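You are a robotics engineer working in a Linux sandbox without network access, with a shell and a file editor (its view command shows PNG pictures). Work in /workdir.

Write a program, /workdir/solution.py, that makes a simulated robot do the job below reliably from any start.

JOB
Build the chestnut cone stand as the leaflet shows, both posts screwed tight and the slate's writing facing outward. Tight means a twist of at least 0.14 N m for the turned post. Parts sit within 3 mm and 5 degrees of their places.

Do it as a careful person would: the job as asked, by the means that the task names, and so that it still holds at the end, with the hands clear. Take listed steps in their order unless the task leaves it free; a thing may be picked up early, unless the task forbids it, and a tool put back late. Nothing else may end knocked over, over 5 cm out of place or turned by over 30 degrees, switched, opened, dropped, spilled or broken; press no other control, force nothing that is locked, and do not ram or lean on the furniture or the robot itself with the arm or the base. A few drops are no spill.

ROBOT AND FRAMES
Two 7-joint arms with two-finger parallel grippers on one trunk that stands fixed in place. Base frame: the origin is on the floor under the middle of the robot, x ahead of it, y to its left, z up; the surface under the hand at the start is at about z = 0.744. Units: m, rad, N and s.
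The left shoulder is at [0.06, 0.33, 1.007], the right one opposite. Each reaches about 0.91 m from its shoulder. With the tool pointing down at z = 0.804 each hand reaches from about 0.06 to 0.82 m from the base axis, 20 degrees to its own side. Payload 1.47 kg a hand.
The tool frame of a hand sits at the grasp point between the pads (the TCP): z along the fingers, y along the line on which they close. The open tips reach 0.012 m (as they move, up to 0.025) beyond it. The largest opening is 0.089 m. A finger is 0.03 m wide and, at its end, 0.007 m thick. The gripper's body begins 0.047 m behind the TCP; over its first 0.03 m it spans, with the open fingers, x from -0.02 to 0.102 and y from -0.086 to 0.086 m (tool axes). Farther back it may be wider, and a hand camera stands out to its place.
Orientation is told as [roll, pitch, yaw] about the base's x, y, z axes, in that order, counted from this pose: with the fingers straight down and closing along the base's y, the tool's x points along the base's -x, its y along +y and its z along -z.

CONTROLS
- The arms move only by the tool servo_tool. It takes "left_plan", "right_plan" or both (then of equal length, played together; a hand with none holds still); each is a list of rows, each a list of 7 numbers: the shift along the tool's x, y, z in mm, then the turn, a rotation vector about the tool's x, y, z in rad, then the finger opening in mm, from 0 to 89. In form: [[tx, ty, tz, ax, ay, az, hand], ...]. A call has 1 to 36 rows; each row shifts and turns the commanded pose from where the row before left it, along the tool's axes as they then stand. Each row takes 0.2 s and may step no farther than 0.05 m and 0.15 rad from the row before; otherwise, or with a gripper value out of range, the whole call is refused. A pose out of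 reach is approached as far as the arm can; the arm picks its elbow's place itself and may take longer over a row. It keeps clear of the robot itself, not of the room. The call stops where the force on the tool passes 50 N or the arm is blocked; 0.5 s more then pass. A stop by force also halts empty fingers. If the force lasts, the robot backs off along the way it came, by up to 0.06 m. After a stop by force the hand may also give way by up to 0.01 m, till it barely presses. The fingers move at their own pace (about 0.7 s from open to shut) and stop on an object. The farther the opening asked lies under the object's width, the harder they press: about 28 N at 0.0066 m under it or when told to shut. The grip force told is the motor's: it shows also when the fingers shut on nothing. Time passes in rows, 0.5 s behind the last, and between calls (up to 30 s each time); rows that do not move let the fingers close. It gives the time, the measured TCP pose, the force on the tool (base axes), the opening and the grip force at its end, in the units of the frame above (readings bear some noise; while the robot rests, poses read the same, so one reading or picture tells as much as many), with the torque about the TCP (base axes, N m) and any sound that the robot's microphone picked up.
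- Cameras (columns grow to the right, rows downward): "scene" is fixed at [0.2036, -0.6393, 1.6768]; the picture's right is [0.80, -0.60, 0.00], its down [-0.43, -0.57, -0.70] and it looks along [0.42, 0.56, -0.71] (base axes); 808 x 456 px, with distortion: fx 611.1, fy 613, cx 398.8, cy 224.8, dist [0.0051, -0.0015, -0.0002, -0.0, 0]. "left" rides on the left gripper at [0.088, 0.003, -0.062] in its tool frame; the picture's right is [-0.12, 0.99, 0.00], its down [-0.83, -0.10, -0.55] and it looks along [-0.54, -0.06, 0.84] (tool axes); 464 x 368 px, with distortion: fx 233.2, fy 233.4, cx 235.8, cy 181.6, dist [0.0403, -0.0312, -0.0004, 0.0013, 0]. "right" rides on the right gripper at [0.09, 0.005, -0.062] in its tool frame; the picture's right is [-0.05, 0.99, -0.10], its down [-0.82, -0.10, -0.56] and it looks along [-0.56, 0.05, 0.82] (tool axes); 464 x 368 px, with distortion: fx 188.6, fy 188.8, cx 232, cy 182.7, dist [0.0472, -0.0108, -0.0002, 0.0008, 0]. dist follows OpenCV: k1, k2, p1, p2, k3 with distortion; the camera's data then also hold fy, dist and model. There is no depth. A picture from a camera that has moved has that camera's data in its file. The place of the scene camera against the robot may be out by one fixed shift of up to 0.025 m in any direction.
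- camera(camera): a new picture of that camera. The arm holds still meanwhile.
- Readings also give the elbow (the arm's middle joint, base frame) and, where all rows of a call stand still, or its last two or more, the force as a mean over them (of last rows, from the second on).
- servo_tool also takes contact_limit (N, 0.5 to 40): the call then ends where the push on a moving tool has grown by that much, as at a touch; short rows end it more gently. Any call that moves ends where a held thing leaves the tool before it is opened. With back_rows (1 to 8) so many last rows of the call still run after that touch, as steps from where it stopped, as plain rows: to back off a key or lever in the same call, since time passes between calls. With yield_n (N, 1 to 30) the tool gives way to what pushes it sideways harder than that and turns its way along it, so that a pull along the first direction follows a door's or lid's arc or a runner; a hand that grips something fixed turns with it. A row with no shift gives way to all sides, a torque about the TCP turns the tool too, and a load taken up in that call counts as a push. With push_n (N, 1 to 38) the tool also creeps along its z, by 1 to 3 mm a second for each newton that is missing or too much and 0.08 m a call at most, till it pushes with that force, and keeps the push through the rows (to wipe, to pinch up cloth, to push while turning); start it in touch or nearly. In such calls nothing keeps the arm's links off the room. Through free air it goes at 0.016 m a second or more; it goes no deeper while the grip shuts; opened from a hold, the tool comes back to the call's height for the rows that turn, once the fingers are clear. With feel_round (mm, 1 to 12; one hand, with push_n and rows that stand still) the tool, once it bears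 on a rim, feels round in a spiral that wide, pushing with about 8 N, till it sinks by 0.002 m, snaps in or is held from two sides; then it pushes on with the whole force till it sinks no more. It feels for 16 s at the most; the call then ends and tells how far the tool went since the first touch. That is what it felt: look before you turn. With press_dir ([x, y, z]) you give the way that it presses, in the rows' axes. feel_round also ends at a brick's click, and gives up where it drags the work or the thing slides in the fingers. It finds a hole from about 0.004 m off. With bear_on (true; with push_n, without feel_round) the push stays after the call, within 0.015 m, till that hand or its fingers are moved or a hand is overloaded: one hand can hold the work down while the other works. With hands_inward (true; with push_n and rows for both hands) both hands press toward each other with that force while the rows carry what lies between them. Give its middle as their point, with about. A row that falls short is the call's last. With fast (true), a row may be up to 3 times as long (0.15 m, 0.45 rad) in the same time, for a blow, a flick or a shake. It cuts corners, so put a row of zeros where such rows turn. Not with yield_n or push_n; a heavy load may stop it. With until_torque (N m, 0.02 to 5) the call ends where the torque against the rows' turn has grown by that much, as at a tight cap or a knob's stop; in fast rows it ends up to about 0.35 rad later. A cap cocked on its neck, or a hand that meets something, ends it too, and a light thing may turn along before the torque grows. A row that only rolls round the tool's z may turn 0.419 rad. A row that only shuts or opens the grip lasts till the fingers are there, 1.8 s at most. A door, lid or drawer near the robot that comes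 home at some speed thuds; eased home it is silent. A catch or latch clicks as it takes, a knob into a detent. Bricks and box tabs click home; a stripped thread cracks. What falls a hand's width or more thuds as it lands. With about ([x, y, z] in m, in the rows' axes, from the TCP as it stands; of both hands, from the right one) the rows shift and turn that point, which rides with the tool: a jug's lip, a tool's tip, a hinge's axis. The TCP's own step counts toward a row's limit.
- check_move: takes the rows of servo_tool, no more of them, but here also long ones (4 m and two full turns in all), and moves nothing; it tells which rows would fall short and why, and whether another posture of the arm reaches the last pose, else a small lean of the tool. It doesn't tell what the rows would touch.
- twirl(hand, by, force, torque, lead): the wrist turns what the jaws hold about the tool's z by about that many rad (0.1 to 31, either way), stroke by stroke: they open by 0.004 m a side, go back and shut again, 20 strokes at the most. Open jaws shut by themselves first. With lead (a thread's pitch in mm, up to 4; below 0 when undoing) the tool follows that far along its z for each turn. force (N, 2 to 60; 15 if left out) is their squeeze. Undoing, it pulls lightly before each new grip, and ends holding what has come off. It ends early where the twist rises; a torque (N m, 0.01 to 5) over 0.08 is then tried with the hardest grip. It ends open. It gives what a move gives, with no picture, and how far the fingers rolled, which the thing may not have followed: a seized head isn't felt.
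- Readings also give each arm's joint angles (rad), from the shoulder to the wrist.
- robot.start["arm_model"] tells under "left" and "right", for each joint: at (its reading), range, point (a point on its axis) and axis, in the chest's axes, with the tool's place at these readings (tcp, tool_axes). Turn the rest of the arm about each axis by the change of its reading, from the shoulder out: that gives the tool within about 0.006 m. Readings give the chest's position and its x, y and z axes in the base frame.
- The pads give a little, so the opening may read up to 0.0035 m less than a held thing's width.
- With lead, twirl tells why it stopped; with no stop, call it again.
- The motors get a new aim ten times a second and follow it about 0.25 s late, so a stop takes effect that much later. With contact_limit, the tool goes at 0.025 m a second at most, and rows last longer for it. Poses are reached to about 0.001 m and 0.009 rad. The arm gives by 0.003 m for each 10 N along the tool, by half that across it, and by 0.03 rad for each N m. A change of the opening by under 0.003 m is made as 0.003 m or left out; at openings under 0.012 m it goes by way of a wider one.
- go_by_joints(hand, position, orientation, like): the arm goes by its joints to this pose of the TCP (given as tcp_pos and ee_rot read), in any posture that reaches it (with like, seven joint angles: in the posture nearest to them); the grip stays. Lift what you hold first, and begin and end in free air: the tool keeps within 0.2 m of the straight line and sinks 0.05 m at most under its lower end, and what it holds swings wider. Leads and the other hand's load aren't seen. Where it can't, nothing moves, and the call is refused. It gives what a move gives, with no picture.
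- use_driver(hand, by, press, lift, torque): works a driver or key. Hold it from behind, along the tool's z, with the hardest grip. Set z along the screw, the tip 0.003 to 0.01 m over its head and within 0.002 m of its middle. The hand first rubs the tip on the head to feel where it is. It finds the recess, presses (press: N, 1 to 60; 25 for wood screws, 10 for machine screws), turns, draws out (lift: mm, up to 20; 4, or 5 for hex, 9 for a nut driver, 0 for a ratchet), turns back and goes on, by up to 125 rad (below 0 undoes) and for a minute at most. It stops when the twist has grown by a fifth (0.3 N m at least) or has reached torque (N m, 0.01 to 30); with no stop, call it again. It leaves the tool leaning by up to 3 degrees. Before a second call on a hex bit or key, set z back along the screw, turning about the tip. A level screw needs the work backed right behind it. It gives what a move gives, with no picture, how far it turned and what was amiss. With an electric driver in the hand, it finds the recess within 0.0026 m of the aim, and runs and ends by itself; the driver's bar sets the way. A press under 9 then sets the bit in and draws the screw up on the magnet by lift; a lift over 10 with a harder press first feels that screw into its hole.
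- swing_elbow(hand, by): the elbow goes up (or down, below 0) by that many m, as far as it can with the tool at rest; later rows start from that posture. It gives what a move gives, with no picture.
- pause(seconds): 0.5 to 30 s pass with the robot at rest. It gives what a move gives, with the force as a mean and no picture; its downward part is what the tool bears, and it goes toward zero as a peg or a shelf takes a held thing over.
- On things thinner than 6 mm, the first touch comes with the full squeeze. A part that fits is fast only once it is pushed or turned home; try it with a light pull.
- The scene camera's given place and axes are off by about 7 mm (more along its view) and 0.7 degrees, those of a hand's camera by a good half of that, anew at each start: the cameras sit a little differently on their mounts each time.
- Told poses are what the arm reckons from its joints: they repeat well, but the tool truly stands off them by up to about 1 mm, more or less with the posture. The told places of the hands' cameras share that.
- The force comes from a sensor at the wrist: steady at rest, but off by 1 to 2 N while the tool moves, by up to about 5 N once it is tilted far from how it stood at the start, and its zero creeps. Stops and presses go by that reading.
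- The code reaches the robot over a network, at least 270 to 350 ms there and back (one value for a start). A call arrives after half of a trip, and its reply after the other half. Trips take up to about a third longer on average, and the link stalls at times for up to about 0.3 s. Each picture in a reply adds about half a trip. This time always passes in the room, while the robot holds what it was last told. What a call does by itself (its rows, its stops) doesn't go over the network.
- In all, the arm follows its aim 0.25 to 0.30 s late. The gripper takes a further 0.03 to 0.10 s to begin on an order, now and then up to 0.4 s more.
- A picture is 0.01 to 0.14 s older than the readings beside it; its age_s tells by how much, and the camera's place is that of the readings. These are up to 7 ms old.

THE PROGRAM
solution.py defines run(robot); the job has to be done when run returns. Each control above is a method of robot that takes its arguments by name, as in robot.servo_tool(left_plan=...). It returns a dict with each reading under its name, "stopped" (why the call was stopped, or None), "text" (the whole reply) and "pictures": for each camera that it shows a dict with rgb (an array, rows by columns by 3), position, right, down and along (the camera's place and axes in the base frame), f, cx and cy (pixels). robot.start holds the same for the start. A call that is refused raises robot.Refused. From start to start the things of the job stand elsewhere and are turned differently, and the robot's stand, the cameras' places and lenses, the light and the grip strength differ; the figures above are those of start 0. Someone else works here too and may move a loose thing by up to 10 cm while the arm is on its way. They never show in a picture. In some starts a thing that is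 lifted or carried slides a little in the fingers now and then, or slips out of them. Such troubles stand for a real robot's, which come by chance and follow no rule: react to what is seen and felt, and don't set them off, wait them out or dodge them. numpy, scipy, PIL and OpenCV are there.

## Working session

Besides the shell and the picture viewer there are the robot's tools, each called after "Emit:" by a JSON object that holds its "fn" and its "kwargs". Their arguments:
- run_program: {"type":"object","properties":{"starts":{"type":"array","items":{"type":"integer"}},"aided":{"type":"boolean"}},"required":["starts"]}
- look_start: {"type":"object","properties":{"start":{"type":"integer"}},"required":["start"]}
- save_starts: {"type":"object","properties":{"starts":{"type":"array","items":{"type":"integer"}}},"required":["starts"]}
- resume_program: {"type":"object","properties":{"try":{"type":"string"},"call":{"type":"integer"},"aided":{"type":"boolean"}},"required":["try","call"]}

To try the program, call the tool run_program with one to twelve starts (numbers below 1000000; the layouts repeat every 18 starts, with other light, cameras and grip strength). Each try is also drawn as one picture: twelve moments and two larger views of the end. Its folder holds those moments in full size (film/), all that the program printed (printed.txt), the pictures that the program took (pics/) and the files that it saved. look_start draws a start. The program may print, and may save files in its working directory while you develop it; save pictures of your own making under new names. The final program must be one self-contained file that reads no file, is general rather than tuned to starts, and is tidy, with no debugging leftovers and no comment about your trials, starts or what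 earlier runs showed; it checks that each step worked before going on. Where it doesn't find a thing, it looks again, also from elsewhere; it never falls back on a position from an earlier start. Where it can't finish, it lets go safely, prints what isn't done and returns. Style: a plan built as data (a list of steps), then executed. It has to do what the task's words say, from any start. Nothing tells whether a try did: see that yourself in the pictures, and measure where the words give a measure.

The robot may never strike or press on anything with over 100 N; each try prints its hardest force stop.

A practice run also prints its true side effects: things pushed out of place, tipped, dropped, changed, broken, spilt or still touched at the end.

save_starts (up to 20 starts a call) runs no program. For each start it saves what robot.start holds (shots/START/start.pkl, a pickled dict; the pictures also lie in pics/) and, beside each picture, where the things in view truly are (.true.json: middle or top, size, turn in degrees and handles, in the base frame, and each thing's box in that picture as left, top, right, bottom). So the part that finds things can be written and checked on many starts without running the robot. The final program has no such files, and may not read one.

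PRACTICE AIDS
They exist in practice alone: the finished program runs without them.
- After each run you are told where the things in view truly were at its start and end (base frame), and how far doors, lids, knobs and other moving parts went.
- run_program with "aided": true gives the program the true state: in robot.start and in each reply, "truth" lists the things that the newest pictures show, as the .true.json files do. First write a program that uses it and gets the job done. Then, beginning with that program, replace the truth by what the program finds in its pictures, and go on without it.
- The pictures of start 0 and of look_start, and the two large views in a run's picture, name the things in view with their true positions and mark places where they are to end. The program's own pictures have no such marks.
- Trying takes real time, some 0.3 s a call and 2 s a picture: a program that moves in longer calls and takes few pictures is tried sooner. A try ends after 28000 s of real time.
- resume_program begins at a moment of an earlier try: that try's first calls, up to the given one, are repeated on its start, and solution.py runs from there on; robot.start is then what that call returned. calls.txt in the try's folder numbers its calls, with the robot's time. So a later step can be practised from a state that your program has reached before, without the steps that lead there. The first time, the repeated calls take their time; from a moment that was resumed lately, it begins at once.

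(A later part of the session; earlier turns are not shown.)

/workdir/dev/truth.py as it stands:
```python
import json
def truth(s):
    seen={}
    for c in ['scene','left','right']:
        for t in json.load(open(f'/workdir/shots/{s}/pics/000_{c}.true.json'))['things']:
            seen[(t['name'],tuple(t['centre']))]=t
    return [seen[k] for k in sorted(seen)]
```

```bash
cd /workdir; cat src/f_handling.py src/g_steps.py
```

```text
# ---------------------------------------------------------------- grasps

# pose: of the tool, in the thing's frame; opening: on the way in and out; width: in the grip; out: the way to lift
Grasp = namedtuple('Grasp', 'cost pose opening width out')
# pose: where the thing is let go; rise: the way from there to where it comes in from
Target = namedtuple('Target', 'cost pose rise')
Transfer = namedtuple('Transfer', 'cost arm thing grasp joints')

HOVER = shift(z=-75)  # from a grasp back to where the hand looks at the thing once more
BACK = shift(z=-55)  # from letting go back to where the fingers are clear


def pinch(site, floor, opening, width, depths):
    """The tool pose that grips at a site (z along the fingers), as deep as the floor allows; None if too shallow."""
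    corners = place(site, grid([-FINGER_HALF_WIDTH, FINGER_HALF_WIDTH], [-1, 1], [0]) * [1, (opening + width) / 4 + 5, 1])
    depth = min((corners[:, Z].min() - floor) / max(-site[Z, Z], 1e-3), depths[1])
    return site @ shift(z=depth - tip_length(width)) if depth >= depths[0] else None


def beside_axis(thing, height):
    """A frame on a round thing's axis: x along the axis, z as far upward as it can be."""
    axis = thing.pose[:3, Z]
    across = unit(np.cross(UP + [1e-3, 0, 0], axis))
    return frame(np.c_[axis, across, np.cross(axis, across)], thing.point(0, 0, height))


def sites(origin, pitches, leans=(0,)):
    """Grip sites (pitch, lean, pose) from above a frame, with the fingers closing along its y."""
    return [(pitch, lean, origin @ turn(X, radians(lean)) @ turn(Y, radians(pitch)) @ turn(Z, flip) @ DOWN)
            for pitch, lean, flip in product(pitches, leans, (0, pi))]


def as_grasps(thing, rows):
    return [Grasp(cost, inv(thing.pose) @ tool, opening, width, UP)
            for cost, tool, opening, width in rows if tool is not None]


def post_side_grasps(post):
    width, rows = 24 * post.scale, []
    floor = post.centre[Z] - width / 2 + 1.5
    for height, room in product((52, 66), (22, 9)):
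        for pitch, lean, site in sites(beside_axis(post, height), range(-50, 51, 10), (0, -12, 12)):
            cost = abs(pitch - 35) / 40 + abs(lean) / 8 + (height > 60) * 0.2 + (room < 20) * 0.5
            least = 4 - FINGER_HALF_WIDTH * np.tan(radians(abs(pitch))) * 0.7
            rows.append((cost, pinch(site, floor, width + room, width, (least, 18)), width + room, width))
    return as_grasps(post, rows)


def post_top_grasps(post):
    width = 24 * post.scale
    return [Grasp(0, shift(z=85 * post.scale + 2) @ turn(Z, yaw) @ DOWN, width + 26, width, UP) for yaw in circle(12)]


def cone_grasps(cone):
    rows, lying = [], cone.pose[Z, Z] < 0.7
    leans = (0, -10, 10, -20, 20, -28, 28, -35, 35) if lying else range(-180, 180, 20)
    for height in (144, 132, 116, 100):
        for pitch, lean, site in sites(beside_axis(cone, height), (-45, -30, -20, -10, 0, 10, 20, 35, 55), leans):
            width = 2 * cone.radius(height + FINGER_HALF_WIDTH / np.cos(radians(pitch)) / cone.scale) * cone.scale
            cost = abs(height - 132) / 40 + abs(pitch - 15) / 40 + lying * abs(lean) / 20
            opening = width + (7 if lying and abs(lean) > 25 else 10)
            rows.append((cost, pinch(site, cone.pose[Z, 3] - 1, opening, width, (4, 16)), opening, width))
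    return as_grasps(cone, rows)


def rail_web_grasps(rail, pitches):
    """Grips on the wood between two of the big holes."""
    rows, floor = [], rail.pose[Z, 3] + 1.5
    width = 80 * rail.scale - 2 * np.sqrt((22.7 * rail.scale) ** 2 - 13 ** 2)
    for x in (-40, 40):
        origin = frame(rail.pose[:3, :3], rail.point(x, 0, 12)) @ turn(Z, pi / 2)
        for pitch, _, site in sites(origin, pitches):
            rows.append((abs(pitch) / 15, pinch(site, floor, width, width, (-9, 12)), width + 16, width))
    return as_grasps(rail, rows)


def rail_grasps(rail):
    """Grips that are firm enough to carry the rail."""
    rows, floor, width = [], rail.pose[Z, 3] + 1.5, 58 * rail.scale
    for x in (0, -30, 30):
        for pitch, _, site in sites(frame(rail.pose[:3, :3], rail.point(x, 0, 12)), (0, -10, 10, -20, 20)):
            rows.append((abs(pitch) / 15 + abs(x) / 30, pinch(site, floor, width, width, (0, 12)), width + 14, width))
    return as_grasps(rail, rows) + rail_web_grasps(rail, (0, -8, 8, -15, 15))


def slate_grasps(slate):
    """Shallow grips on the upper edge. Far from the shoulder the slate is drawn out of its holder leaning."""
    grasps, width = [], 7 * slate.scale
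    for x, lean in product((0, -40, 40), (0, -6, 6, -12, 12, -18, 18, -24, 24)):
        leaning = turn(X, radians(lean))
        for pitch, _, site in sites(shift(x * slate.scale, 0, 60 * slate.scale), (0, -15, 15, -30, 30)):
            tool = pinch(site, 60 * slate.scale - 12 - abs(pitch) / 8, width, width, (0, 18))
            cost = abs(pitch) / 30 + abs(lean) / 6 + abs(x) / 200
            grasps.append(Grasp(cost, leaning @ tool, 30 + 1.7 * abs(lean), width, (slate.pose @ leaning)[:3, Z]))
    return grasps


def hold_of(thing, grasp):
    """The thing's pose in the tool frame once it is gripped; a slate takes on the lean of the fingers."""
    if isinstance(thing, Slate) and grasp.width < 20:
        out = grasp.out @ thing.pose[:3, :3]
        return inv(grasp.pose) @ turn(X, np.arctan2(-out[Y], out[Z]))
    return inv(grasp.pose)


# ---------------------------------------------------------------- planning a transfer

def cheapest(options, price, limit=150):
    """The best result of price(*option), whose first item is a cost that is never under the option's own."""
    best = None
    for option in islice(sorted((o for o in options if o[0] < np.inf), key=lambda o: o[0]), limit):
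        if best and option[0] > best[0] - 0.1:
            break
        result = price(*option)
        if result and (not best or result[0] < best[0]):
            best = result
    return best


def crowding(arm, thing, pose, tools, opening):
    """A cost for how near the hand comes at these tool poses to other things; endless if it would touch one."""
    balls = hand_balls(opening)
    centres, radii = place(tools, balls[:, :3]), balls[:, 3]
    own = thing.distance(place(thing.pose @ inv(pose), centres)) - radii
    room = gap(arm.obstacles(thing), centres, radii).min()
    if min(room, own.min(), gap([arm.scene.room], centres, radii).min()) < 1:
        return np.inf
    return max(10 - room, 0) ** 2 / 40


def plan_placing(arm, thing, hold, opening, start, targets):
    """The cost, the target and the poses that carry a thing from a posture to above the best target, or None."""
    def price(cost, target, joints):
        tool = target.pose @ inv(hold)
        above = shift(*target.rise) @ tool
        inward = np.concatenate([line(above, tool, 10), line(tool, tool @ BACK, 10)])
        cost += crowding(arm, thing, target.pose, inward[-7:], opening)
        balls = hand_balls(opening)
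        if cost == np.inf or gap(obstacles, place(inward, balls[:, :3]), balls[:, 3]).min() < 1:
            return None
        path = arm.servo_path(joints, line(tool, above, 30))
        if path is None or arm.clearance(joints, balls, obstacles) < 1:
            return None
        poses = arm.carriage(start, path[-1], arm.tool_balls(opening, (thing, hold)), obstacles, inward[::2])
        return poses is not None and (cost, target, poses)
    obstacles, options = arm.obstacles(thing), []
    for target in targets:
        effort, joints = arm.posture(target.pose @ inv(hold), start)
        options.append((target.cost + effort, target, joints))
    return cheapest(options, price)


def plan_picking(arm, thing, grasp, joints, lift=70):
    """The extra cost of a grasp and the postures before it and after lifting, or None if it cannot be made."""
    tool = thing.pose @ grasp.pose
    cost = crowding(arm, thing, thing.pose, line(tool @ HOVER, tool, 8), grasp.opening)
    if cost == np.inf or arm.clearance(joints, hand_balls(grasp.opening), arm.obstacles()) < 1:
        return None
    paths = [arm.servo_path(joints, line(tool, end, 40)) for end in (tool @ HOVER, shift(*lift * grasp.out) @ tool)]
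    return None if any(path is None for path in paths) else (cost, paths[0][-1], paths[1][-1])


def reachable(arms, things, grasps_of):
    """Options (cost, arm, thing, grasp, posture) for all the grasps that an arm can reach."""
    options = []
    for thing in things:
        for grasp, arm in product(grasps_of(thing), arms):
            effort, joints = arm.posture(thing.pose @ grasp.pose, arm.joints)
            if joints is not None:
                options.append((grasp.cost + effort, arm, thing, grasp, joints))
    return options


def plan_transfer(arms, things, grasps_of, targets):
    """The best way to take one of the things so that it can be put at one of the targets, or None."""
    def price(cost, arm, thing, grasp, joints):
        picking = plan_picking(arm, thing, grasp, joints)
        placing = picking and plan_placing(
            arm, thing, hold_of(thing, grasp), release_opening(thing, grasp.width), picking[2], targets)
        return placing and Transfer(cost + picking[0] + max(placing[0] - 1, 0), arm, thing, grasp, picking[1])
    return cheapest(reachable(arms, things, grasps_of), price, 400)


def release_opening(thing, width):
    return width + {Post: 20, Rail: 12, Cone: 8, Slate: 7}[type(thing)]


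# ---------------------------------------------------------------- taking and putting

def grasp_firmly(arm, thing, width):
    """Shuts the fingers on a thing; on a paper cone step by step, until they just hold it."""
    if isinstance(thing, Cone):
        for opening in np.arange(width + 2, width - 14, -3):
            arm.grip(opening)
            if arm.squeeze > 2.5:
                break
    else:
        arm.grip(width - 16)
    if arm.squeeze <= 2.5 or not -12 < arm.width - width < 5:
        raise Setback(f'the fingers did not close on the {thing.name}')


def take(scene, plan, lift=70):
    """Takes a thing as plan() says, with a last look from close by; plans again if the thing is somewhat off."""
    for _ in range(3):
        transfer = plan()
        if not transfer:
            return None
        _, arm, thing, grasp, joints = transfer
        arm.other.park()
        arm.grip(min(arm.opening, grasp.opening))
        arm.go(joints)
        arm.grip(grasp.opening)
        if scene.confirm(thing, arm.look()) < 5:
            break
    tool = thing.pose @ grasp.pose
    arm.move(tool @ shift(z=-45))
    if arm.touch(tool, force=5, step=4) and apart(arm.pose, tool)[0] > 4:
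        raise Setback(f'the fingers met something on their way to the {thing.name}')
    hold = hold_of(thing, grasp)
    grasp_firmly(arm, thing, grasp.width)
    arm.held, arm.hold = thing, hold
    thing.pose = arm.pose @ hold
    if lift:
        arm.move(shift(*lift * grasp.out) @ tool, step=8)
    return arm


def check_hold(scene, arm, views):
    """Sees how the thing lies in the fingers now: it may have slid or swung between the pads."""
    thing = arm.held
    thing.pose = arm.pose @ arm.hold
    before, count = agreement(thing, views, scene.things)
    if before < 0.75 and count > 10:
        spread = (5, 0.5, 8, 0.01, 0.12, 0.01)
        if fit(thing, views, scene.things, spread, arm.pose[:3, :3], (16, 10, 6, 3, 2))[0] > max(before + 0.15, 0.5):
            arm.hold = inv(arm.pose) @ thing.pose
    thing.pose = arm.pose @ arm.hold


def bring(scene, arm, targets):
    """Carries the held thing to above the best of the targets, and returns that target."""
    placing = plan_placing(arm, arm.held, arm.hold, release_opening(arm.held, arm.width), arm.joints, targets)
    if not placing:
        raise Setback(f'there is no way to bring the {arm.held.name} to its place')
    arm.sweep(placing[2])
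    arm.held.pose = arm.pose @ arm.hold
    return placing[1]


def let_go(arm):
    thing = arm.held
    thing.pose, arm.held = arm.pose @ arm.hold, None
    arm.grip(release_opening(thing, arm.width + 2))
    arm.move(arm.aim @ BACK, step=10)
    return thing


def put_down(scene, arm, targets):
    """Sets the held thing on the table at one of the targets."""
    target = bring(scene, arm, targets)
    check_hold(scene, arm, [arm.look()])
    tool = target.pose @ inv(arm.hold)
    arm.move(shift(z=14) @ tool, step=12)
    arm.touch(shift(z=1 if isinstance(arm.held, Cone) else -1.5) @ tool, step=2.5)
    let_go(arm).pose = target.pose


def table_targets(scene, thing, rest, wish, radius):
    """Places for a thing in this rest pose; a lying one is best turned with its lower end away from the robot."""
    return [Target(0.2 * rank + (1 + np.cos(yaw)) * rest[X, Z], shift(*spot) @ turn(Z, yaw) @ thing.sized(rest), 50 * UP)
            for rank, spot in enumerate(scene.free_spots(radius, wish, thing)) for yaw in circle(12)]


def fetch_nearer(scene, kind, grasps_of):
    """Lays a thing that cannot be brought to its place in one go where it can be gripped better."""
    for thing in sorted(scene.loose(kind), key=lambda thing: -thing.centre[X]):
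        targets = table_targets(scene, thing, kind.rests[0], (520, 0), 110)
        arm = take(scene, lambda: plan_transfer(scene.arms, [thing], grasps_of, targets))
        if arm:
            return put_down(scene, arm, targets)
    raise Setback(f'no {kind.name} can be gripped' if scene.loose(kind) else f'no {kind.name} was found')


# ---------------------------------------------------------------- the steps

STUDS = [shift(x, 15, 24) for x in (-145, 145)]  # the parts' seats, in the foot's frame
PEGS = shift(0, 15, 109)
CUPS = [shift(x, 15, 14) for x in (-80, 0, 80)]
SLOT = shift(0, -40, 14)
TIGHT = 0.2  # N m


def seat_pose(scene, seat):
    return scene.foot.pose @ scene.foot.sized(seat)


def by_reach(scene, seats):
    """Seats in the order of their distance from the nearer shoulder."""
    return sorted(seats, key=lambda seat: min(stretch(arm, seat_pose(scene, seat)) for arm in scene.arms))


def stretch(arm, pose):
    return norm(pose[:2, 3] - arm.shoulder[:2])


def check_seated(scene, thing, seat, views):
    """Measures a part against its seat, and counts it as fitted if it is there."""
    fit(scene.foot, views, scene.things, spread=(3, 3, 0, 0, 0, 0.03))
    thing.pose = goal = seat_pose(scene, seat)
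    middle = thing.centre
    round_part = isinstance(thing, (Post, Cone))
    share, _ = fit(thing, views, scene.things, (2, 2, 4, 0.04, 0.04, 0 if round_part else 0.04))
    distance, angle = norm(thing.centre - middle), apart(goal, thing.pose)[1]
    if share < 0.55 or distance > 3 or angle > radians(4):
        raise Setback(f'the {thing.name} does not sit in its place')
    thing.base, thing.seat = scene.foot, seat


def find_parts(scene):
    scene.learn()


def stand_post(scene, stud):
    """Stands a post on its brass end, where the hand that is to screw it in can take it from above."""
    arm = min(scene.arms, key=lambda arm: stretch(arm, seat_pose(scene, stud)))
    for _ in range(3):
        posts = scene.loose(Post)
        standing = [post for post in posts if post.pose[Z, Z] > 0.9]
        if standing:
            return standing[0]
        wish = 0.75 * seat_pose(scene, stud)[:2, 3] + 0.25 * arm.shoulder[:2]
        targets = table_targets(scene, Post(scene.foot.scale), np.eye(4), wish, 60)
        targets = [target for target in targets if stretch(arm, target.pose) < 670]
        taker = take(scene, lambda: plan_transfer(scene.arms, posts, post_side_grasps, targets))
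        if taker:
            put_down(scene, taker, targets)
        else:
            fetch_nearer(scene, Post, post_side_grasps)
    raise Setback('no post could be stood up')


def set_post(scene, post, stud):
    """Takes a standing post from above and sets it on a stud."""
    targets = [Target(0, seat_pose(scene, stud) @ turn(Z, yaw), 50 * UP) for yaw in circle(12)]
    arm = take(scene, lambda: plan_transfer(scene.arms, [post], post_top_grasps, targets))
    if not arm:
        raise Setback('no hand can bring the post to its stud')
    yaw = inv(seat_pose(scene, stud)) @ bring(scene, arm, targets).pose
    view = arm.look()
    scene.confirm(scene.foot, view)
    check_hold(scene, arm, [view])
    home = seat_pose(scene, stud) @ yaw @ inv(arm.hold)
    arm.move(shift(z=20) @ home, step=10)
    arm.touch(shift(z=2) @ home, step=2)
    post.pose, arm.held = arm.pose @ arm.hold, None
    return arm


def screw_down(arm):
    """Turns the post between the fingers until it is tight, and draws the hand up off it."""
    for _ in range(3):
        stopped = arm.command('twirl', hand=arm.name, by=25.0, force=15.0, lead=1.0, torque=TIGHT) or ''
        arm.opening = arm.width
        if stopped:
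            break
    arm.grip(50)
    arm.move(shift(z=75) @ arm.aim)
    if 'twist' not in stopped:
        raise Setback('the post did not come tight')


def fit_post(scene, rank):
    stud = next(stud for stud in by_reach(scene, STUDS) if not scene.fitted(stud))
    post = stand_post(scene, stud)
    arm = set_post(scene, post, stud)
    screw_down(arm)
    check_seated(scene, post, stud, [arm.look()])


def draw_foot_into_reach(scene):
    """Pulls the foot lengthwise by its first post, just so far that a hand can work above the other stud."""
    near, far = sorted(STUDS, key=lambda stud: not scene.fitted(stud))
    way = unit((seat_pose(scene, near) - seat_pose(scene, far))[:3, 3])
    pull = next(length for length in range(0, 290, 5)
                if min(stretch(arm, shift(*length * way) @ seat_pose(scene, far)) for arm in scene.arms) < 700)
    if not pull:
        return
    post = scene.fitted(near)

    def price(cost, arm, thing, grasp, joints):
        picking = plan_picking(arm, thing, grasp, joints)
        return picking and Transfer(cost + picking[0], arm, thing, grasp, picking[1])
    width = 24 * post.scale
    grasps = [Grasp(0, shift(z=85 * post.scale - 18) @ turn(Z, yaw) @ DOWN, 50, width, UP) for yaw in (-pi / 2, pi / 2)]
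    arm = take(scene, lambda: cheapest(reachable(scene.arms, [post], lambda _: grasps), price), lift=0)
    if not arm:
        raise Setback('no hand can pull the foot nearer')
    post.base, post.seat, arm.held = scene.foot, near, None
    scene.foot.pose = shift(*pull * way) @ scene.foot.pose
    arm.move(shift(*pull * way) @ arm.aim, step=4)
    screw_down(arm)
    check_seated(scene, post, near, [arm.look(), scene.inspect(scene.foot, -way, 0.3, 280)])


def rail_targets(scene):
    return [Target(0, seat_pose(scene, PEGS) @ turn(Z, yaw), 45 * UP) for yaw in (0, pi)]


def plan_slide(scene, rail):
    """The shortest slide over the table after which the rail can be gripped firmly: a transfer and an end pose."""
    start, pivot = rail.pose, shift(*rail.centre)
    rim = rail.scale * np.vstack([grid(np.linspace(-165, 165, 23), [-29, 29], [6]), grid([-165, 165], [-10, 10], [6])])
    others = [thing for thing in scene.things if thing is not rail]
    grips = sorted(reachable(scene.arms, [rail], lambda _: rail_web_grasps(rail, range(-48, 49, 8))), key=lambda o: o[0])
    grips = [(option, picking) for option in grips if (picking := plan_picking(*option[1:], lift=0))]
    moves = grid(range(-240, 21, 20), range(-300, 301, 25), radians(range(-45, 46, 15)))
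    for dx, dy, yaw in moves[np.argsort(norm(moves * [1, 1, 200], axis=1))]:
        end = shift(dx, dy) @ pivot @ turn(Z, yaw) @ inv(pivot) @ start
        poses = line(start, end, 10, 0.06)
        margin = np.minimum(gap(others, place(start, rim), 0) - 1 + np.arange(len(poses)), 8)
        if min(stretch(arm, end) for arm in scene.arms) > 785 or (gap(others, place(poses, rim), 0) < margin).any():
            continue
        if gap([scene.room], place(poses, rim), 0).min() < 5:
            continue
        rail.pose = shift(5) @ end
        onward = plan_transfer(scene.arms, [rail], rail_grasps, rail_targets(scene))
        rail.pose = start
        for (cost, arm, _, grasp, joints), picking in grips if onward else []:
            tools = np.concatenate([poses @ grasp.pose, line(end @ grasp.pose, end @ grasp.pose @ BACK, 20)])
            path = arm.servo_path(joints, tools)
            if path is not None and arm.clearance(path, hand_balls(grasp.opening), others).min() > 3:
                return Transfer(cost, arm, rail, grasp, picking[1]), end
    raise Setback('the rail cannot be brought into reach')


def slide_rail(scene, rail):
    transfer, end = plan_slide(scene, rail)
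    arm = take(scene, lambda: transfer, lift=0)
    arm.sweep(line(arm.aim @ arm.hold, end, 8, 0.04) @ inv(arm.hold))
    let_go(arm).pose = end


def fit_rail(scene):
    rail = only(scene, Rail)
    for _ in range(3):
        arm = take(scene, lambda: plan_transfer(scene.arms, [rail], rail_grasps, rail_targets(scene)))
        if arm:
            break
        slide_rail(scene, rail)
    else:
        raise Setback('the rail did not come into reach')
    yaw = inv(seat_pose(scene, PEGS)) @ bring(scene, arm, rail_targets(scene)).pose
    view = arm.look()
    scene.confirm(scene.foot, view)
    check_hold(scene, arm, [view])
    home = seat_pose(scene, PEGS) @ yaw @ inv(arm.hold)
    arm.move(shift(z=28) @ home, step=8)
    arm.touch(shift(z=-1) @ home, force=5, step=2)
    let_go(arm)
    side = scene.foot.pose[:3, Y]
    check_seated(scene, rail, PEGS, [scene.inspect(rail, way * side, 0.6, 250) for way in (1, -1)])


def fit_cone(scene, rank):
    cup = next(cup for cup in by_reach(scene, CUPS)[::-1] if not scene.fitted(cup))
    targets = [Target(drop / 15, seat_pose(scene, cup) @ shift(z=drop) @ turn(Z, yaw), (130 * scene.foot.scale - drop) * UP)
               for yaw, drop in product(circle(24), (2, 14, 28))]
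    for _ in range(3):
        arm = take(scene, lambda: plan_transfer(scene.arms, scene.loose(Cone), cone_grasps, targets))
        if arm:
            break
        fetch_nearer(scene, Cone, cone_grasps)
    else:
        raise Setback('no cone can be brought to the rail')
    offset = inv(seat_pose(scene, cup)) @ bring(scene, arm, targets).pose
    check_hold(scene, arm, [arm.look()])
    home = seat_pose(scene, cup) @ offset @ inv(arm.hold)
    arm.move(shift(z=arm.aim[Z, 3] - home[Z, 3]) @ home, step=10)
    arm.move(shift(z=30) @ home, step=12)
    arm.touch(home, force=2.5)
    cone = let_go(arm)
    check_seated(scene, cone, cup, [arm.look(), scene.inspect(cone, np.array([-1, 0, 0]), 0.6, 250)])


def only(scene, kind):
    if not scene.all(kind):
        raise Setback(f'the {kind.name} was not found')
    return scene.all(kind)[0]


def writing_on(slate, view, side, others):
    """How mottled a face of the slate looks (about 0.1 and more with writing), or None if it does not show."""
    points = grid(np.linspace(-48, 48, 49), [3.5 * side], np.linspace(20, 48, 15))
    spots = place(slate.pose, points * slate.scale)
    sight = unit(view.eye - spots)
    seen = view.shows(spots) & ~meets([other for other in others if other is not slate], spots, sight)
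    if seen.mean() < 0.5 or np.mean(sight @ slate.pose[:3, Y]) * side < 0.3:
        return None
    light = sample(view.light, view.project(spots[seen])[0])
    return np.percentile(light, 93) - np.percentile(light, 25)


def read_slate(scene, slate):
    """Sees which face bears the writing, and turns the slate's frame so that this is its side of -y."""
    toward_robot = -1 if slate.pose[X, Y] > 0 else 1
    for side in (toward_robot, -toward_robot):
        view = scene.inspect(slate, side * slate.pose[:3, Y], 0.75)
        scene.confirm(slate, view)
        mottling = writing_on(slate, view, side, scene.things)
        if mottling is not None:
            if (mottling > 0.07) == (side > 0):
                slate.seat = slate.seat @ turn(Z, pi)
            return
    raise Setback('neither face of the slate could be seen')


def slate_targets(scene):
    mouth = seat_pose(scene, SLOT) @ shift(z=scene.foot.centre[Z] - seat_pose(scene, SLOT)[Z, 3] - 2)
    poses = [(lean, mouth @ turn(X, radians(lean)) @ shift(z=-3)) for lean in (0, 3, 6, 9, 12)]
    return [Target(lean / 8, pose, 45 * (pose[:3, Z] - 0.3 * pose[:3, Y])) for lean, pose in poses]


def fit_slate(scene):
    slate = only(scene, Slate)
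    read_slate(scene, slate)
    arm = take(scene, lambda: plan_transfer(scene.arms, [slate], slate_grasps, slate_targets(scene)))
    if not arm:
        raise Setback('no hand can bring the slate to the slot')
    offset = inv(seat_pose(scene, SLOT)) @ bring(scene, arm, slate_targets(scene)).pose
    outward = -scene.foot.pose[:3, Y]
    views = [arm.look()]
    scene.confirm(scene.foot, views[0])
    check_hold(scene, arm, views)
    home = seat_pose(scene, SLOT) @ offset
    arm.move(home @ shift(z=14) @ inv(arm.hold), step=8)
    arm.touch(home @ inv(arm.hold), step=1.5)
    let_go(arm)
    check_seated(scene, slate, SLOT, [arm.look(), scene.inspect(slate, outward, 0.9)])


def clear_hands(scene):
    for arm in scene.arms:
        arm.park()


# ---------------------------------------------------------------- the plan

Step = namedtuple('Step', 'name action arguments', defaults=[()])

PLAN = [
    Step('find the parts', find_parts),
    Step('screw in the first post', fit_post, (0,)),
    Step('bring the second stud into reach', draw_foot_into_reach),
    Step('screw in the second post', fit_post, (1,)),
    Step('lay the rail on the posts', fit_rail),
    Step('set in the first cone', fit_cone, (0,)),
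    Step('set in the second cone', fit_cone, (1,)),
    Step('set in the third cone', fit_cone, (2,)),
    Step('stand the slate in the slot, its writing outward', fit_slate),
    Step('take the hands clear', clear_hands),
]
ATTEMPTS = 5


def free_hands(scene):
    """Puts down whatever is still held, and takes the hands up and away."""
    for arm in scene.arms:
        if arm.held and arm.squeeze > 2 and arm.width > 3:
            thing = arm.held
            put_down(scene, arm, table_targets(scene, thing, thing.rests[-1], arm.pose[:2, 3], 100))
        arm.held = None
        if arm.clearance(arm.joints, arm.tool_balls(), arm.obstacles()) < 15:
            arm.grip(max(arm.opening, arm.width + 8))
            arm.follow(line(arm.aim, arm.aim @ BACK, 10))
    clear_hands(scene)


def carry_out(scene, step):
    """Tries a step until it has worked; tells whether it did."""
    for attempt in range(ATTEMPTS):
        try:
            if attempt:
                free_hands(scene)
                if scene.things:
                    scene.relearn()
            step.action(scene, *step.arguments)
            return True
        except Setback as setback:
            print(f'{step.name}: {setback}')
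    return False


def run(robot):
    scene = Scene(robot)
    for number, step in enumerate(PLAN):
        if not carry_out(scene, step):
            try:
                free_hands(scene)
            except Setback as setback:
                print(setback)
            print('Not done:', '; '.join(step.name for step in PLAN[number:]))
            return
    print('The stand is built.')
```

```bash
cd /workdir; cat dev/lib.py dev/mock.py dev/mont.py; ls dev runs shots | head -120
```

```text
import glob,sys,pickle,time,re
sys.path.insert(0,'/workdir/dev')
exec(compile(''.join(open(f).read() for f in sorted(glob.glob('/workdir/src/*.py'))),'/workdir/all.py','exec'))
open('/workdir/all.py','w').write(''.join(open(f).read() for f in sorted(glob.glob('/workdir/src/*.py'))))
np.set_printoptions(precision=2,suppress=True,linewidth=200)
KIND={'marble foot':(Foot,16),'holed rail':(Rail,6),'paper cone':(Cone,80),'turned post':(Post,51.5),'price slate':(Slate,30),'slate holder':(Holder,8)}
def truth_err(thing,truth):
    c=[(t,KIND[t['name']][1]) for t in truth if t['name'] in KIND and KIND[t['name']][0] is type(thing)]
    if not c: return None
    t,h=min(c,key=lambda c:norm(thing.point(0,0,c[1])-1000*np.array(c[0]['centre'])))
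    e=thing.point(0,0,h)-1000*np.array(t['centre'])
    ax=thing.pose[:3,2] if type(thing) in (Cone,Post) else thing.pose[:3,0]
    a=np.degrees(np.arctan2(ax[1],ax[0]))-t['yaw']+(90 if type(thing) is Cone else 0)
    per=180 if type(thing) in (Rail,Holder,Slate) else 360
    return np.r_[e,(a+per/2)%per-per/2]
def draw(view,things,k=3):
    im=cv2.resize(view.rgb[...,::-1].clip(0,255).astype(np.uint8),None,fx=k,fy=k,interpolation=cv2.INTER_CUBIC)
    m=cv2.resize((view.screen<5e3).astype(np.uint8),None,fx=k,fy=k,interpolation=cv2.INTER_NEAREST)
    cv2.drawContours(im,cv2.findContours(m,cv2.RETR_LIST,cv2.CHAIN_APPROX_NONE)[0],-1,(255,0,255),1)
    for t in things:
        m=view.match(t,things,3)
        if not m: continue
        for p,f,o in zip(view.pixels(t,m.points),m.found,m.offset):
            cv2.circle(im,np.round((p+.5)*k-.5).astype(int).tolist(),1+(k>2),(0,255,0) if f and abs(o)<1.6 else (0,0,255),-1)
    return im
def load_views(s):
    log=pickle.load(open(f'/workdir/runs/013_start{s}/log.pkl','rb')); cams={}; out=[]; truth={}
    for e in log:
        h=e['hand']; r=e['reading']
        for t in r['truth']: truth[(t['name'],tuple(t['centre']))]=t
        T=frame(Rotation.from_euler('xyz',r[h+'_ee_rot']).as_matrix(),1000*np.array(r[h+'_tcp_pos']))@DOWN
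        if e['tag']=='start': cams[h]=Camera(e['pic'],T); continue
        b=hand_balls(89); v=View(e['pic'],cams[h],place(T,b[:,:3]),b[:,3]); v.tag=e['tag']; v.hand=h; out.append(v)
    return out,list(truth.values()),cams
"""kinematic dry run of the plan on true layouts (no vision)"""
import lib
from lib import *
from truth import truth
import traceback
class Mock:
    class Refused(Exception): pass
    def __init__(s, n):
        s.start = pickle.load(open(f'/workdir/shots/{n}/start.pkl','rb')); s.r=dict(s.start); s.k={'left':Kinematics(1),'right':Kinematics(-1)}; s.n=0
    def setq(s,h,q):
        T=s.k[h].tool(np.array(q)); s.r[h+'_joint angles']=list(q); s.r[h+'_tcp_pos']=T[:3,3]/1000; s.r[h+'_ee_rot']=Rotation.from_matrix((T@DOWN)[:3,:3]).as_euler('xyz'); s.n+=1
    def go_by_joints(s,hand,position,orientation,like):
        s.r['clock']+=abs(np.array(like)-s.r[hand+'_joint angles']).max()+1; s.setq(hand,like); return dict(s.r)
    def servo_tool(s,left_plan=None,right_plan=None,**k):
        for h,rows in (('left',left_plan),('right',right_plan)):
            if not rows: continue
            rows=np.array(rows); assert len(rows)<=36 and norm(rows[:,:3],axis=1).max()<50 and norm(rows[:,3:6],axis=1).max()<.15
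            q=np.array(s.r[h+'_joint angles']); T=s.k[h].tool(q); P=[]
            for r in rows: T=T@nudge(r[:6]); P.append(T)
            p=s.k[h].track(q,P)
            if p is not None: s.setq(h,p[-1])
            s.r[h+'_gripper_width']=max(rows[-1,6],s.w.get(h,0))/1000; s.r[h+'_finger_force']=20*(rows[-1,6]<s.w.get(h,0)); s.r['clock']+=.2*len(rows)+.9
            if rows[-1,6]>s.w.get(h,0): s.w[h]=0
        return dict(s.r)
    def twirl(s,hand,**k): s.w[hand]=0; s.r[hand+'_gripper_width']=.034; s.r['clock']+=100; return dict(s.r,stopped='twist')
    def pause(s,**k): return dict(s.r)
def build(sc,n,rng=None):
    tr=truth(n); tf=[t for t in tr if 'foot' in t['name']][0]; k=tf['size'][0]/.34; z=tf['foot_top_z'][0]*1000
    sc.room.table=z; sc.things=[]
    for name in ('marble foot','holed rail','price slate','paper cone','turned post'):
      for t in tr:
        if t['name']!=name: continue
        K,h=KIND[name]; K=Holder if K is Slate else K; th=K(k); yaw=radians(t['yaw']-(90 if K is Cone else 0))
        th.pose=shift(0,0,z)@turn(Z,yaw)@th.sized(K.rests[0]); d=1000*np.array(t['centre'])-th.point(0,0,h); th.pose=shift(d[0],d[1],0)@th.pose; sc.things.append(th)
        if K is Holder: s=Slate(k); s.base,s.seat=th,th.groove; sc.things.append(s)
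    sc.foot=sc.things[0]; r=sc.things[1]; xm=place(r.pose,grid([-165,165],[-29,29],[0])*k)[:,0].max()
    sc.room.back=np.where(abs(TABLE_Y-r.centre[1])<330,xm+45,1000.); sc.room.front[:]=320
def dry(n,tweak=None,verbose=True):
    m=Mock(n); m.w={}; sc=Scene(m); build(sc,n); out=[]
    if tweak: tweak(sc)
    lib.Arm.look=lambda s:None; lib.Scene.confirm=lambda *a:0; lib.check_hold=lambda *a,**k:None; lib.writing_on=lambda sl,v,side,o:0.3*(side<0)
    lib.fit=lambda *a,**k:(1,50); lib.agreement=lambda *a,**k:(1,50)
    def gf(arm,th,w):
        m.w[arm.name]=w; arm.grip(w-5); z=arm.pose[:3,2]; g=inv(th.pose)@arm.pose
        out.append('%s:%s(t%d w%d g%d,%d)'%(arm.name[0].upper(),th.name[:2],np.degrees(np.arccos(min(1,-z[2]))),w,g[0,3],g[2,3]))
    lib.grasp_firmly=gf
    if not hasattr(lib,'_lg'): lib._lg=lib.let_go
    def lg(arm,*a,**k):
        th=arm.held; out.append('>t%d c%d z%d'%(np.degrees(np.arccos(min(1,-arm.pose[2,2]))),min(99,gap(arm.obstacles(),*arm.body(arm.joints,hand_balls(release_opening(th,arm.width))))),(arm.pose@arm.hold)[2,3]-sc.room.table)+(' d%d'%apart(th.pose,arm.pose@arm.hold)[0] if th.name=='rail' else '')); return lib._lg(arm,*a,**k)
    lib.let_go=lg
    clear_hands(sc); t0=time.time(); f0=sc.foot.pose; ok=True
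    for st in PLAN[1:]:
        t=time.time()
        try: st.action(sc,*st.arguments)
        except Setback as e: out.append('FAIL %s: %s'%(st.name,e)); ok=False; break
        if time.time()-t>4: out.append('[%.0fs]'%(time.time()-t))
    if verbose or not ok: print(n,'cpu %.0f clock %.0f pull %d'%(time.time()-t0,m.r['clock'],apart(f0,sc.foot.pose)[0]),' '.join(out),flush=True)
    return sc
if __name__=='__main__':
    for n in map(int,sys.argv[1:]): dry(n)
import sys,cv2,numpy as np
out=sys.argv[1]; cols=int(sys.argv[2]); sc=float(sys.argv[3]); fs=sys.argv[4:]
ims=[]
for f in fs:
    im=cv2.imread(f)
    if 'scene' not in f and im.shape[:2]==(368,464): im=im[::-1,::-1].copy()
    im=cv2.resize(im,None,fx=sc,fy=sc,interpolation=cv2.INTER_CUBIC if sc>1 else cv2.INTER_AREA)
    cv2.putText(im,f.split('/')[-1][:-4],(3,12),0,0.45,(0,255,255),1)
    ims.append(im)
H=max(i.shape[0] for i in ims);W=max(i.shape[1] for i in ims)
rows=(len(ims)+cols-1)//cols
M=np.zeros((rows*H,cols*W,3),np.uint8)
for k,i in enumerate(ims): M[k//cols*H:k//cols*H+i.shape[0],k%cols*W:k%cols*W+i.shape[1]]=i
cv2.imwrite(out,M)
dev:
an1.py
an2.py
an3.py
base.py
collect.py
geo.pkl
geo.py
geo2.py
k0.py
lib.py
mock.py
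mont.py
truth.py
v1.py
v2.py
v3.py
v4.py

runs:
002_start0
004_start2
005_start16
006_start16
007_start16
008_start16
009_start16
010_start16
011_start16
012_start16
013_start0
013_start1
013_start12
013_start14
013_start17
013_start2
013_start3
013_start4
013_start5
013_start6
013_start7
013_start8

shots:
0
1
10
11
12
13
14
15
16
17
18
19
2
20
21
22
23
24
25
26
27
28
29
3
30
31
32
33
34
35
36
37
4
5
6
7
8
9
```

```bash
cd /workdir/dev; export OMP_NUM_THREADS=1; (timeout 560 python3 mock.py 0 1 2 3 4 5 6 7 8 > /tmp/m1.txt 2>&1 &) ; timeout 560 python3 mock.py 9 10 11 12 13 14 15 16 17 > /tmp/m2.txt 2>&1; sleep 5; cat /tmp/m1.txt /tmp/m2.txt
```

```text
0 cpu 9 clock 552 pull 0 R:po(t30 w25 g-18,65) >t59 c49 z-1 R:po(t0 w25 g0,91) L:po(t40 w25 g-17,69) >t49 c21 z-1 L:po(t0 w25 g0,91) R:ra(t31 w44 g-42,29) >t31 c56 z0 d60 R:ra(t15 w44 g-42,28) >t15 c62 z113 d45 L:co(t0 w58 g-5,139) >t79 c11 z16 L:co(t9 w58 g-5,138) >t90 c11 z16 L:co(t9 w58 g-5,138) >t89 c7 z16 R:sl(t11 w7 g0,74) >t11 c8 z20 [5s]
1 cpu 6 clock 527 pull 0 L:po(t40 w22 g-19,64) >t50 c37 z-1 L:po(t0 w22 g0,80) L:po(t30 w22 g-19,59) >t59 c33 z-1 L:po(t0 w22 g0,80) L:ra(t0 w40 g-37,25) >t0 c53 z99 d45 L:co(t0 w51 g-6,122) >t79 c8 z14 R:co(t0 w51 g-6,123) >t79 c8 z14 L:co(t0 w51 g-6,122) >t79 c8 z14 L:sl(t0 w6 g36,68) >t8 c7 z17
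2 cpu 7 clock 667 pull 35 R:po(t30 w25 g-18,65) >t59 c36 z-1 L:po(t0 w25 g0,91) L:po(t0 w25 g0,71) R:po(t0 w25 g-14,69) >t89 c12 z-1 L:po(t0 w25 g0,91) R:ra(t31 w44 g-42,29) >t31 c73 z0 d83 R:ra(t14 w44 g-42,28) >t15 c62 z113 d45 L:co(t9 w57 g-5,138) >t89 c12 z16 L:co(t0 w58 g-5,139) >t79 c11 z16 L:co(t0 w58 g-5,139) >t79 c11 z16 R:sl(t0 w7 g42,76) >t8 c6 z20
3 cpu 7 clock 517 pull 0 R:po(t30 w22 g-19,59) >t60 c49 z-1 R:po(t0 w22 g0,81) R:po(t30 w22 g-19,73) >t59 c76 z-1 R:po(t0 w22 g0,81) R:ra(t15 w41 g-37,28) >t14 c54 z100 d45 R:co(t0 w52 g-6,124) >t79 c8 z15 L:co(t0 w52 g-6,124) >t79 c8 z15 L:co(t0 w52 g-6,124) >t79 c10 z15 L:sl(t0 w6 g37,68) >t9 c7 z17
4 cpu 14 clock 666 pull 44 R:po(t30 w22 g-19,60) >t60 c34 z-1 L:po(t0 w22 g0,82) L:po(t0 w22 g0,62) R:po(t0 w22 g-15,49) >t0 c68 z10 R:po(t30 w22 g-19,60) >t59 c63 z-1 R:po(t0 w22 g0,82) [9s] R:ra(t14 w41 g-38,28) >t15 c55 z102 d45 R:co(t10 w53 g-6,127) >t69 c7 z15 L:co(t0 w53 g-6,126) >t79 c9 z15 L:co(t0 w53 g-6,126) >t79 c8 z15 L:sl(t0 w6 g38,70) >t9 c6 z17
5 cpu 2 clock 481 pull 25 R:po(t30 w22 g-19,60) >t59 c35 z-1 L:po(t0 w22 g0,83) L:po(t0 w22 g0,63) R:po(t39 w22 g-18,33) >t39 c47 z10 L:po(t30 w22 g-19,60) >t59 c33 z-1 R:po(t0 w22 g0,83) FAIL screw in the second post: the right hand did not get through: it fell short
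6 cpu 9 clock 539 pull 0 R:po(t30 w23 g-19,62) >t59 c48 z-1 R:po(t0 w23 g0,86) R:po(t20 w23 g-18,58) >t69 c8 z-1 L:po(t0 w23 g0,86) R:ra(t0 w42 g-39,25) >t0 c56 z107 d45 L:co(t0 w55 g-5,132) >t79 c10 z15 L:co(t9 w55 g-6,131) >t89 c9 z15 L:co(t9 w55 g-6,131) >t89 c6 z15 R:sl(t5 w6 g39,72) >t8 c6 z18
7 cpu 9 clock 546 pull 0 R:po(t30 w23 g-19,62) >t59 c38 z-1 L:po(t0 w23 g0,86) L:po(t40 w23 g-18,67) >t49 c99 z-1 R:po(t0 w23 g0,86) L:ra(t31 w42 g-39,29) >t31 c12 z0 d64 L:ra(t15 w42 g-39,28) >t15 c58 z107 d45 L:co(t0 w55 g-6,132) >t79 c10 z15 L:co(t0 w55 g-6,132) >t79 c10 z15 L:co(t0 w55 g-6,132) >t79 c10 z15 R:sl(t17 w6 g-39,69) >t8 c6 z18
9 cpu 7 clock 537 pull 0 R:po(t40 w24 g-18,68) >t49 c44 z-1 R:po(t0 w24 g0,88) R:po(t30 w24 g-18,63) >t59 c35 z-1 R:po(t0 w24 g0,88) R:ra(t23 w43 g40,29) >t24 c45 z0 d40 R:ra(t14 w43 g40,28) >t14 c60 z110 d45 L:co(t0 w56 g-5,135) >t79 c10 z16 L:co(t0 w56 g-5,135) >t80 c10 z16 R:co(t19 w56 g-8,136) >t79 c11 z16 L:sl(t0 w7 g-41,74) >t8 c6 z19
10 cpu 7 clock 665 pull 44 R:po(t30 w25 g-17,66) >t59 c36 z-1 L:po(t0 w25 g0,93) L:po(t0 w25 g0,73) R:po(t30 w25 g-17,66) >t59 c54 z-1 R:po(t0 w25 g0,93) R:ra(t31 w44 g43,29) >t31 c65 z0 d65 R:ra(t14 w44 g43,28) >t15 c63 z116 d45 L:co(t0 w59 g-5,143) >t79 c12 z17 L:co(t9 w59 g-5,142) >t89 c12 z17 L:co(t9 w59 g-5,142) >t89 c12 z17 R:sl(t16 w7 g47,78) >t19 c10 z20
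11 cpu 7 clock 454 pull 195 R:po(t30 w24 g-18,64) >t60 c61 z-1 R:po(t0 w24 g0,90) R:po(t0 w24 g0,70) L:po(t30 w24 g-18,64) >t59 c43 z-1 R:po(t0 w24 g0,90) FAIL lay the rail on the posts: the rail cannot be brought into reach
12 cpu 5 clock 514 pull 0 R:po(t30 w25 g-18,65) >t60 c45 z-1 R:po(t0 w25 g0,91) R:po(t30 w25 g-18,65) >t59 c45 z-1 R:po(t0 w25 g0,91) R:ra(t15 w44 g-42,28) >t14 c62 z113 d45 L:co(t0 w58 g-5,139) >t79 c11 z16 L:co(t0 w58 g-5,139) >t79 c11 z16 L:co(t0 w58 g-5,139) >t79 c11 z16 R:sl(t0 w7 g0,76) >t11 c7 z20
13 cpu 5 clock 655 pull 10 R:po(t20 w22 g-19,55) >t69 c42 z-1 R:po(t0 w22 g0,81) R:po(t0 w22 g0,61) R:po(t10 w22 g-17,51) >t79 c78 z-1 L:po(t0 w22 g0,81) L:ra(t24 w41 g37,29) >t24 c17 z0 d53 L:ra(t14 w41 g37,28) >t15 c54 z100 d45 L:co(t0 w52 g-6,124) >t79 c8 z15 L:co(t0 w52 g-6,124) >t79 c8 z15 L:co(t0 w52 g-6,124) >t79 c8 z15 R:sl(t12 w6 g-37,67) >t8 c7 z17
14 cpu 7 clock 637 pull 44 R:po(t30 w25 g-18,65) >t60 c36 z-1 R:po(t0 w25 g0,92) R:po(t0 w25 g0,72) R:po(t30 w25 g-18,65) >t59 c55 z-1 R:po(t0 w25 g0,92) R:ra(t31 w44 g42,29) >t31 c49 z0 d78 R:ra(t15 w44 g42,28) >t14 c62 z114 d45 L:co(t0 w58 g-5,140) >t79 c11 z16 L:co(t0 w58 g-5,140) >t80 c11 z16 L:co(t0 w58 g-5,140) >t80 c11 z16 R:sl(t0 w7 g42,76) >t8 c6 z20
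15 cpu 8 clock 641 pull 20 R:po(t30 w23 g-19,61) >t60 c34 z-1 L:po(t0 w23 g0,84) L:po(t0 w23 g0,64) R:po(t30 w23 g-19,61) >t59 c47 z-1 R:po(t0 w23 g0,84) R:ra(t31 w42 g38,29) >t32 c45 z0 d96 L:ra(t14 w42 g39,28) >t14 c56 z105 d45 L:co(t0 w54 g-6,129) >t79 c9 z15 L:co(t0 w54 g-6,129) >t79 c9 z15 L:co(t0 w54 g-6,129) >t79 c9 z15 R:sl(t17 w6 g38,67) >t8 c6 z18
16 cpu 8 clock 541 pull 0 R:po(t40 w24 g-18,68) >t49 c57 z-1 R:po(t0 w24 g0,89) R:po(t10 w24 g-16,56) >t79 c46 z-1 R:po(t0 w24 g0,89) R:ra(t31 w43 g41,29) >t31 c19 z0 d65 R:ra(t15 w43 g41,28) >t15 c61 z111 d45 L:co(t0 w57 g-5,137) >t79 c11 z16 L:co(t9 w57 g-5,136) >t89 c11 z16 R:co(t34 w57 g-13,139) >t79 c13 z16 L:sl(t0 w7 g-41,74) >t9 c6 z19
17 cpu 8 clock 664 pull 5 R:po(t30 w23 g-19,61) >t59 c34 z-1 R:po(t0 w23 g0,84) R:po(t0 w23 g0,64) R:po(t40 w23 g-18,66) >t49 c52 z-1 R:po(t0 w23 g0,84) R:ra(t23 w42 g38,29) >t23 c98 z0 d32 R:ra(t14 w42 g38,28) >t15 c57 z104 d45 L:co(t9 w53 g-6,127) >t89 c9 z15 L:co(t9 w53 g-6,127) >t89 c9 z15 L:co(t0 w54 g-6,129) >t79 c9 z15 R:sl(t18 w6 g-38,67) >t9 c6 z18 [4s]
```

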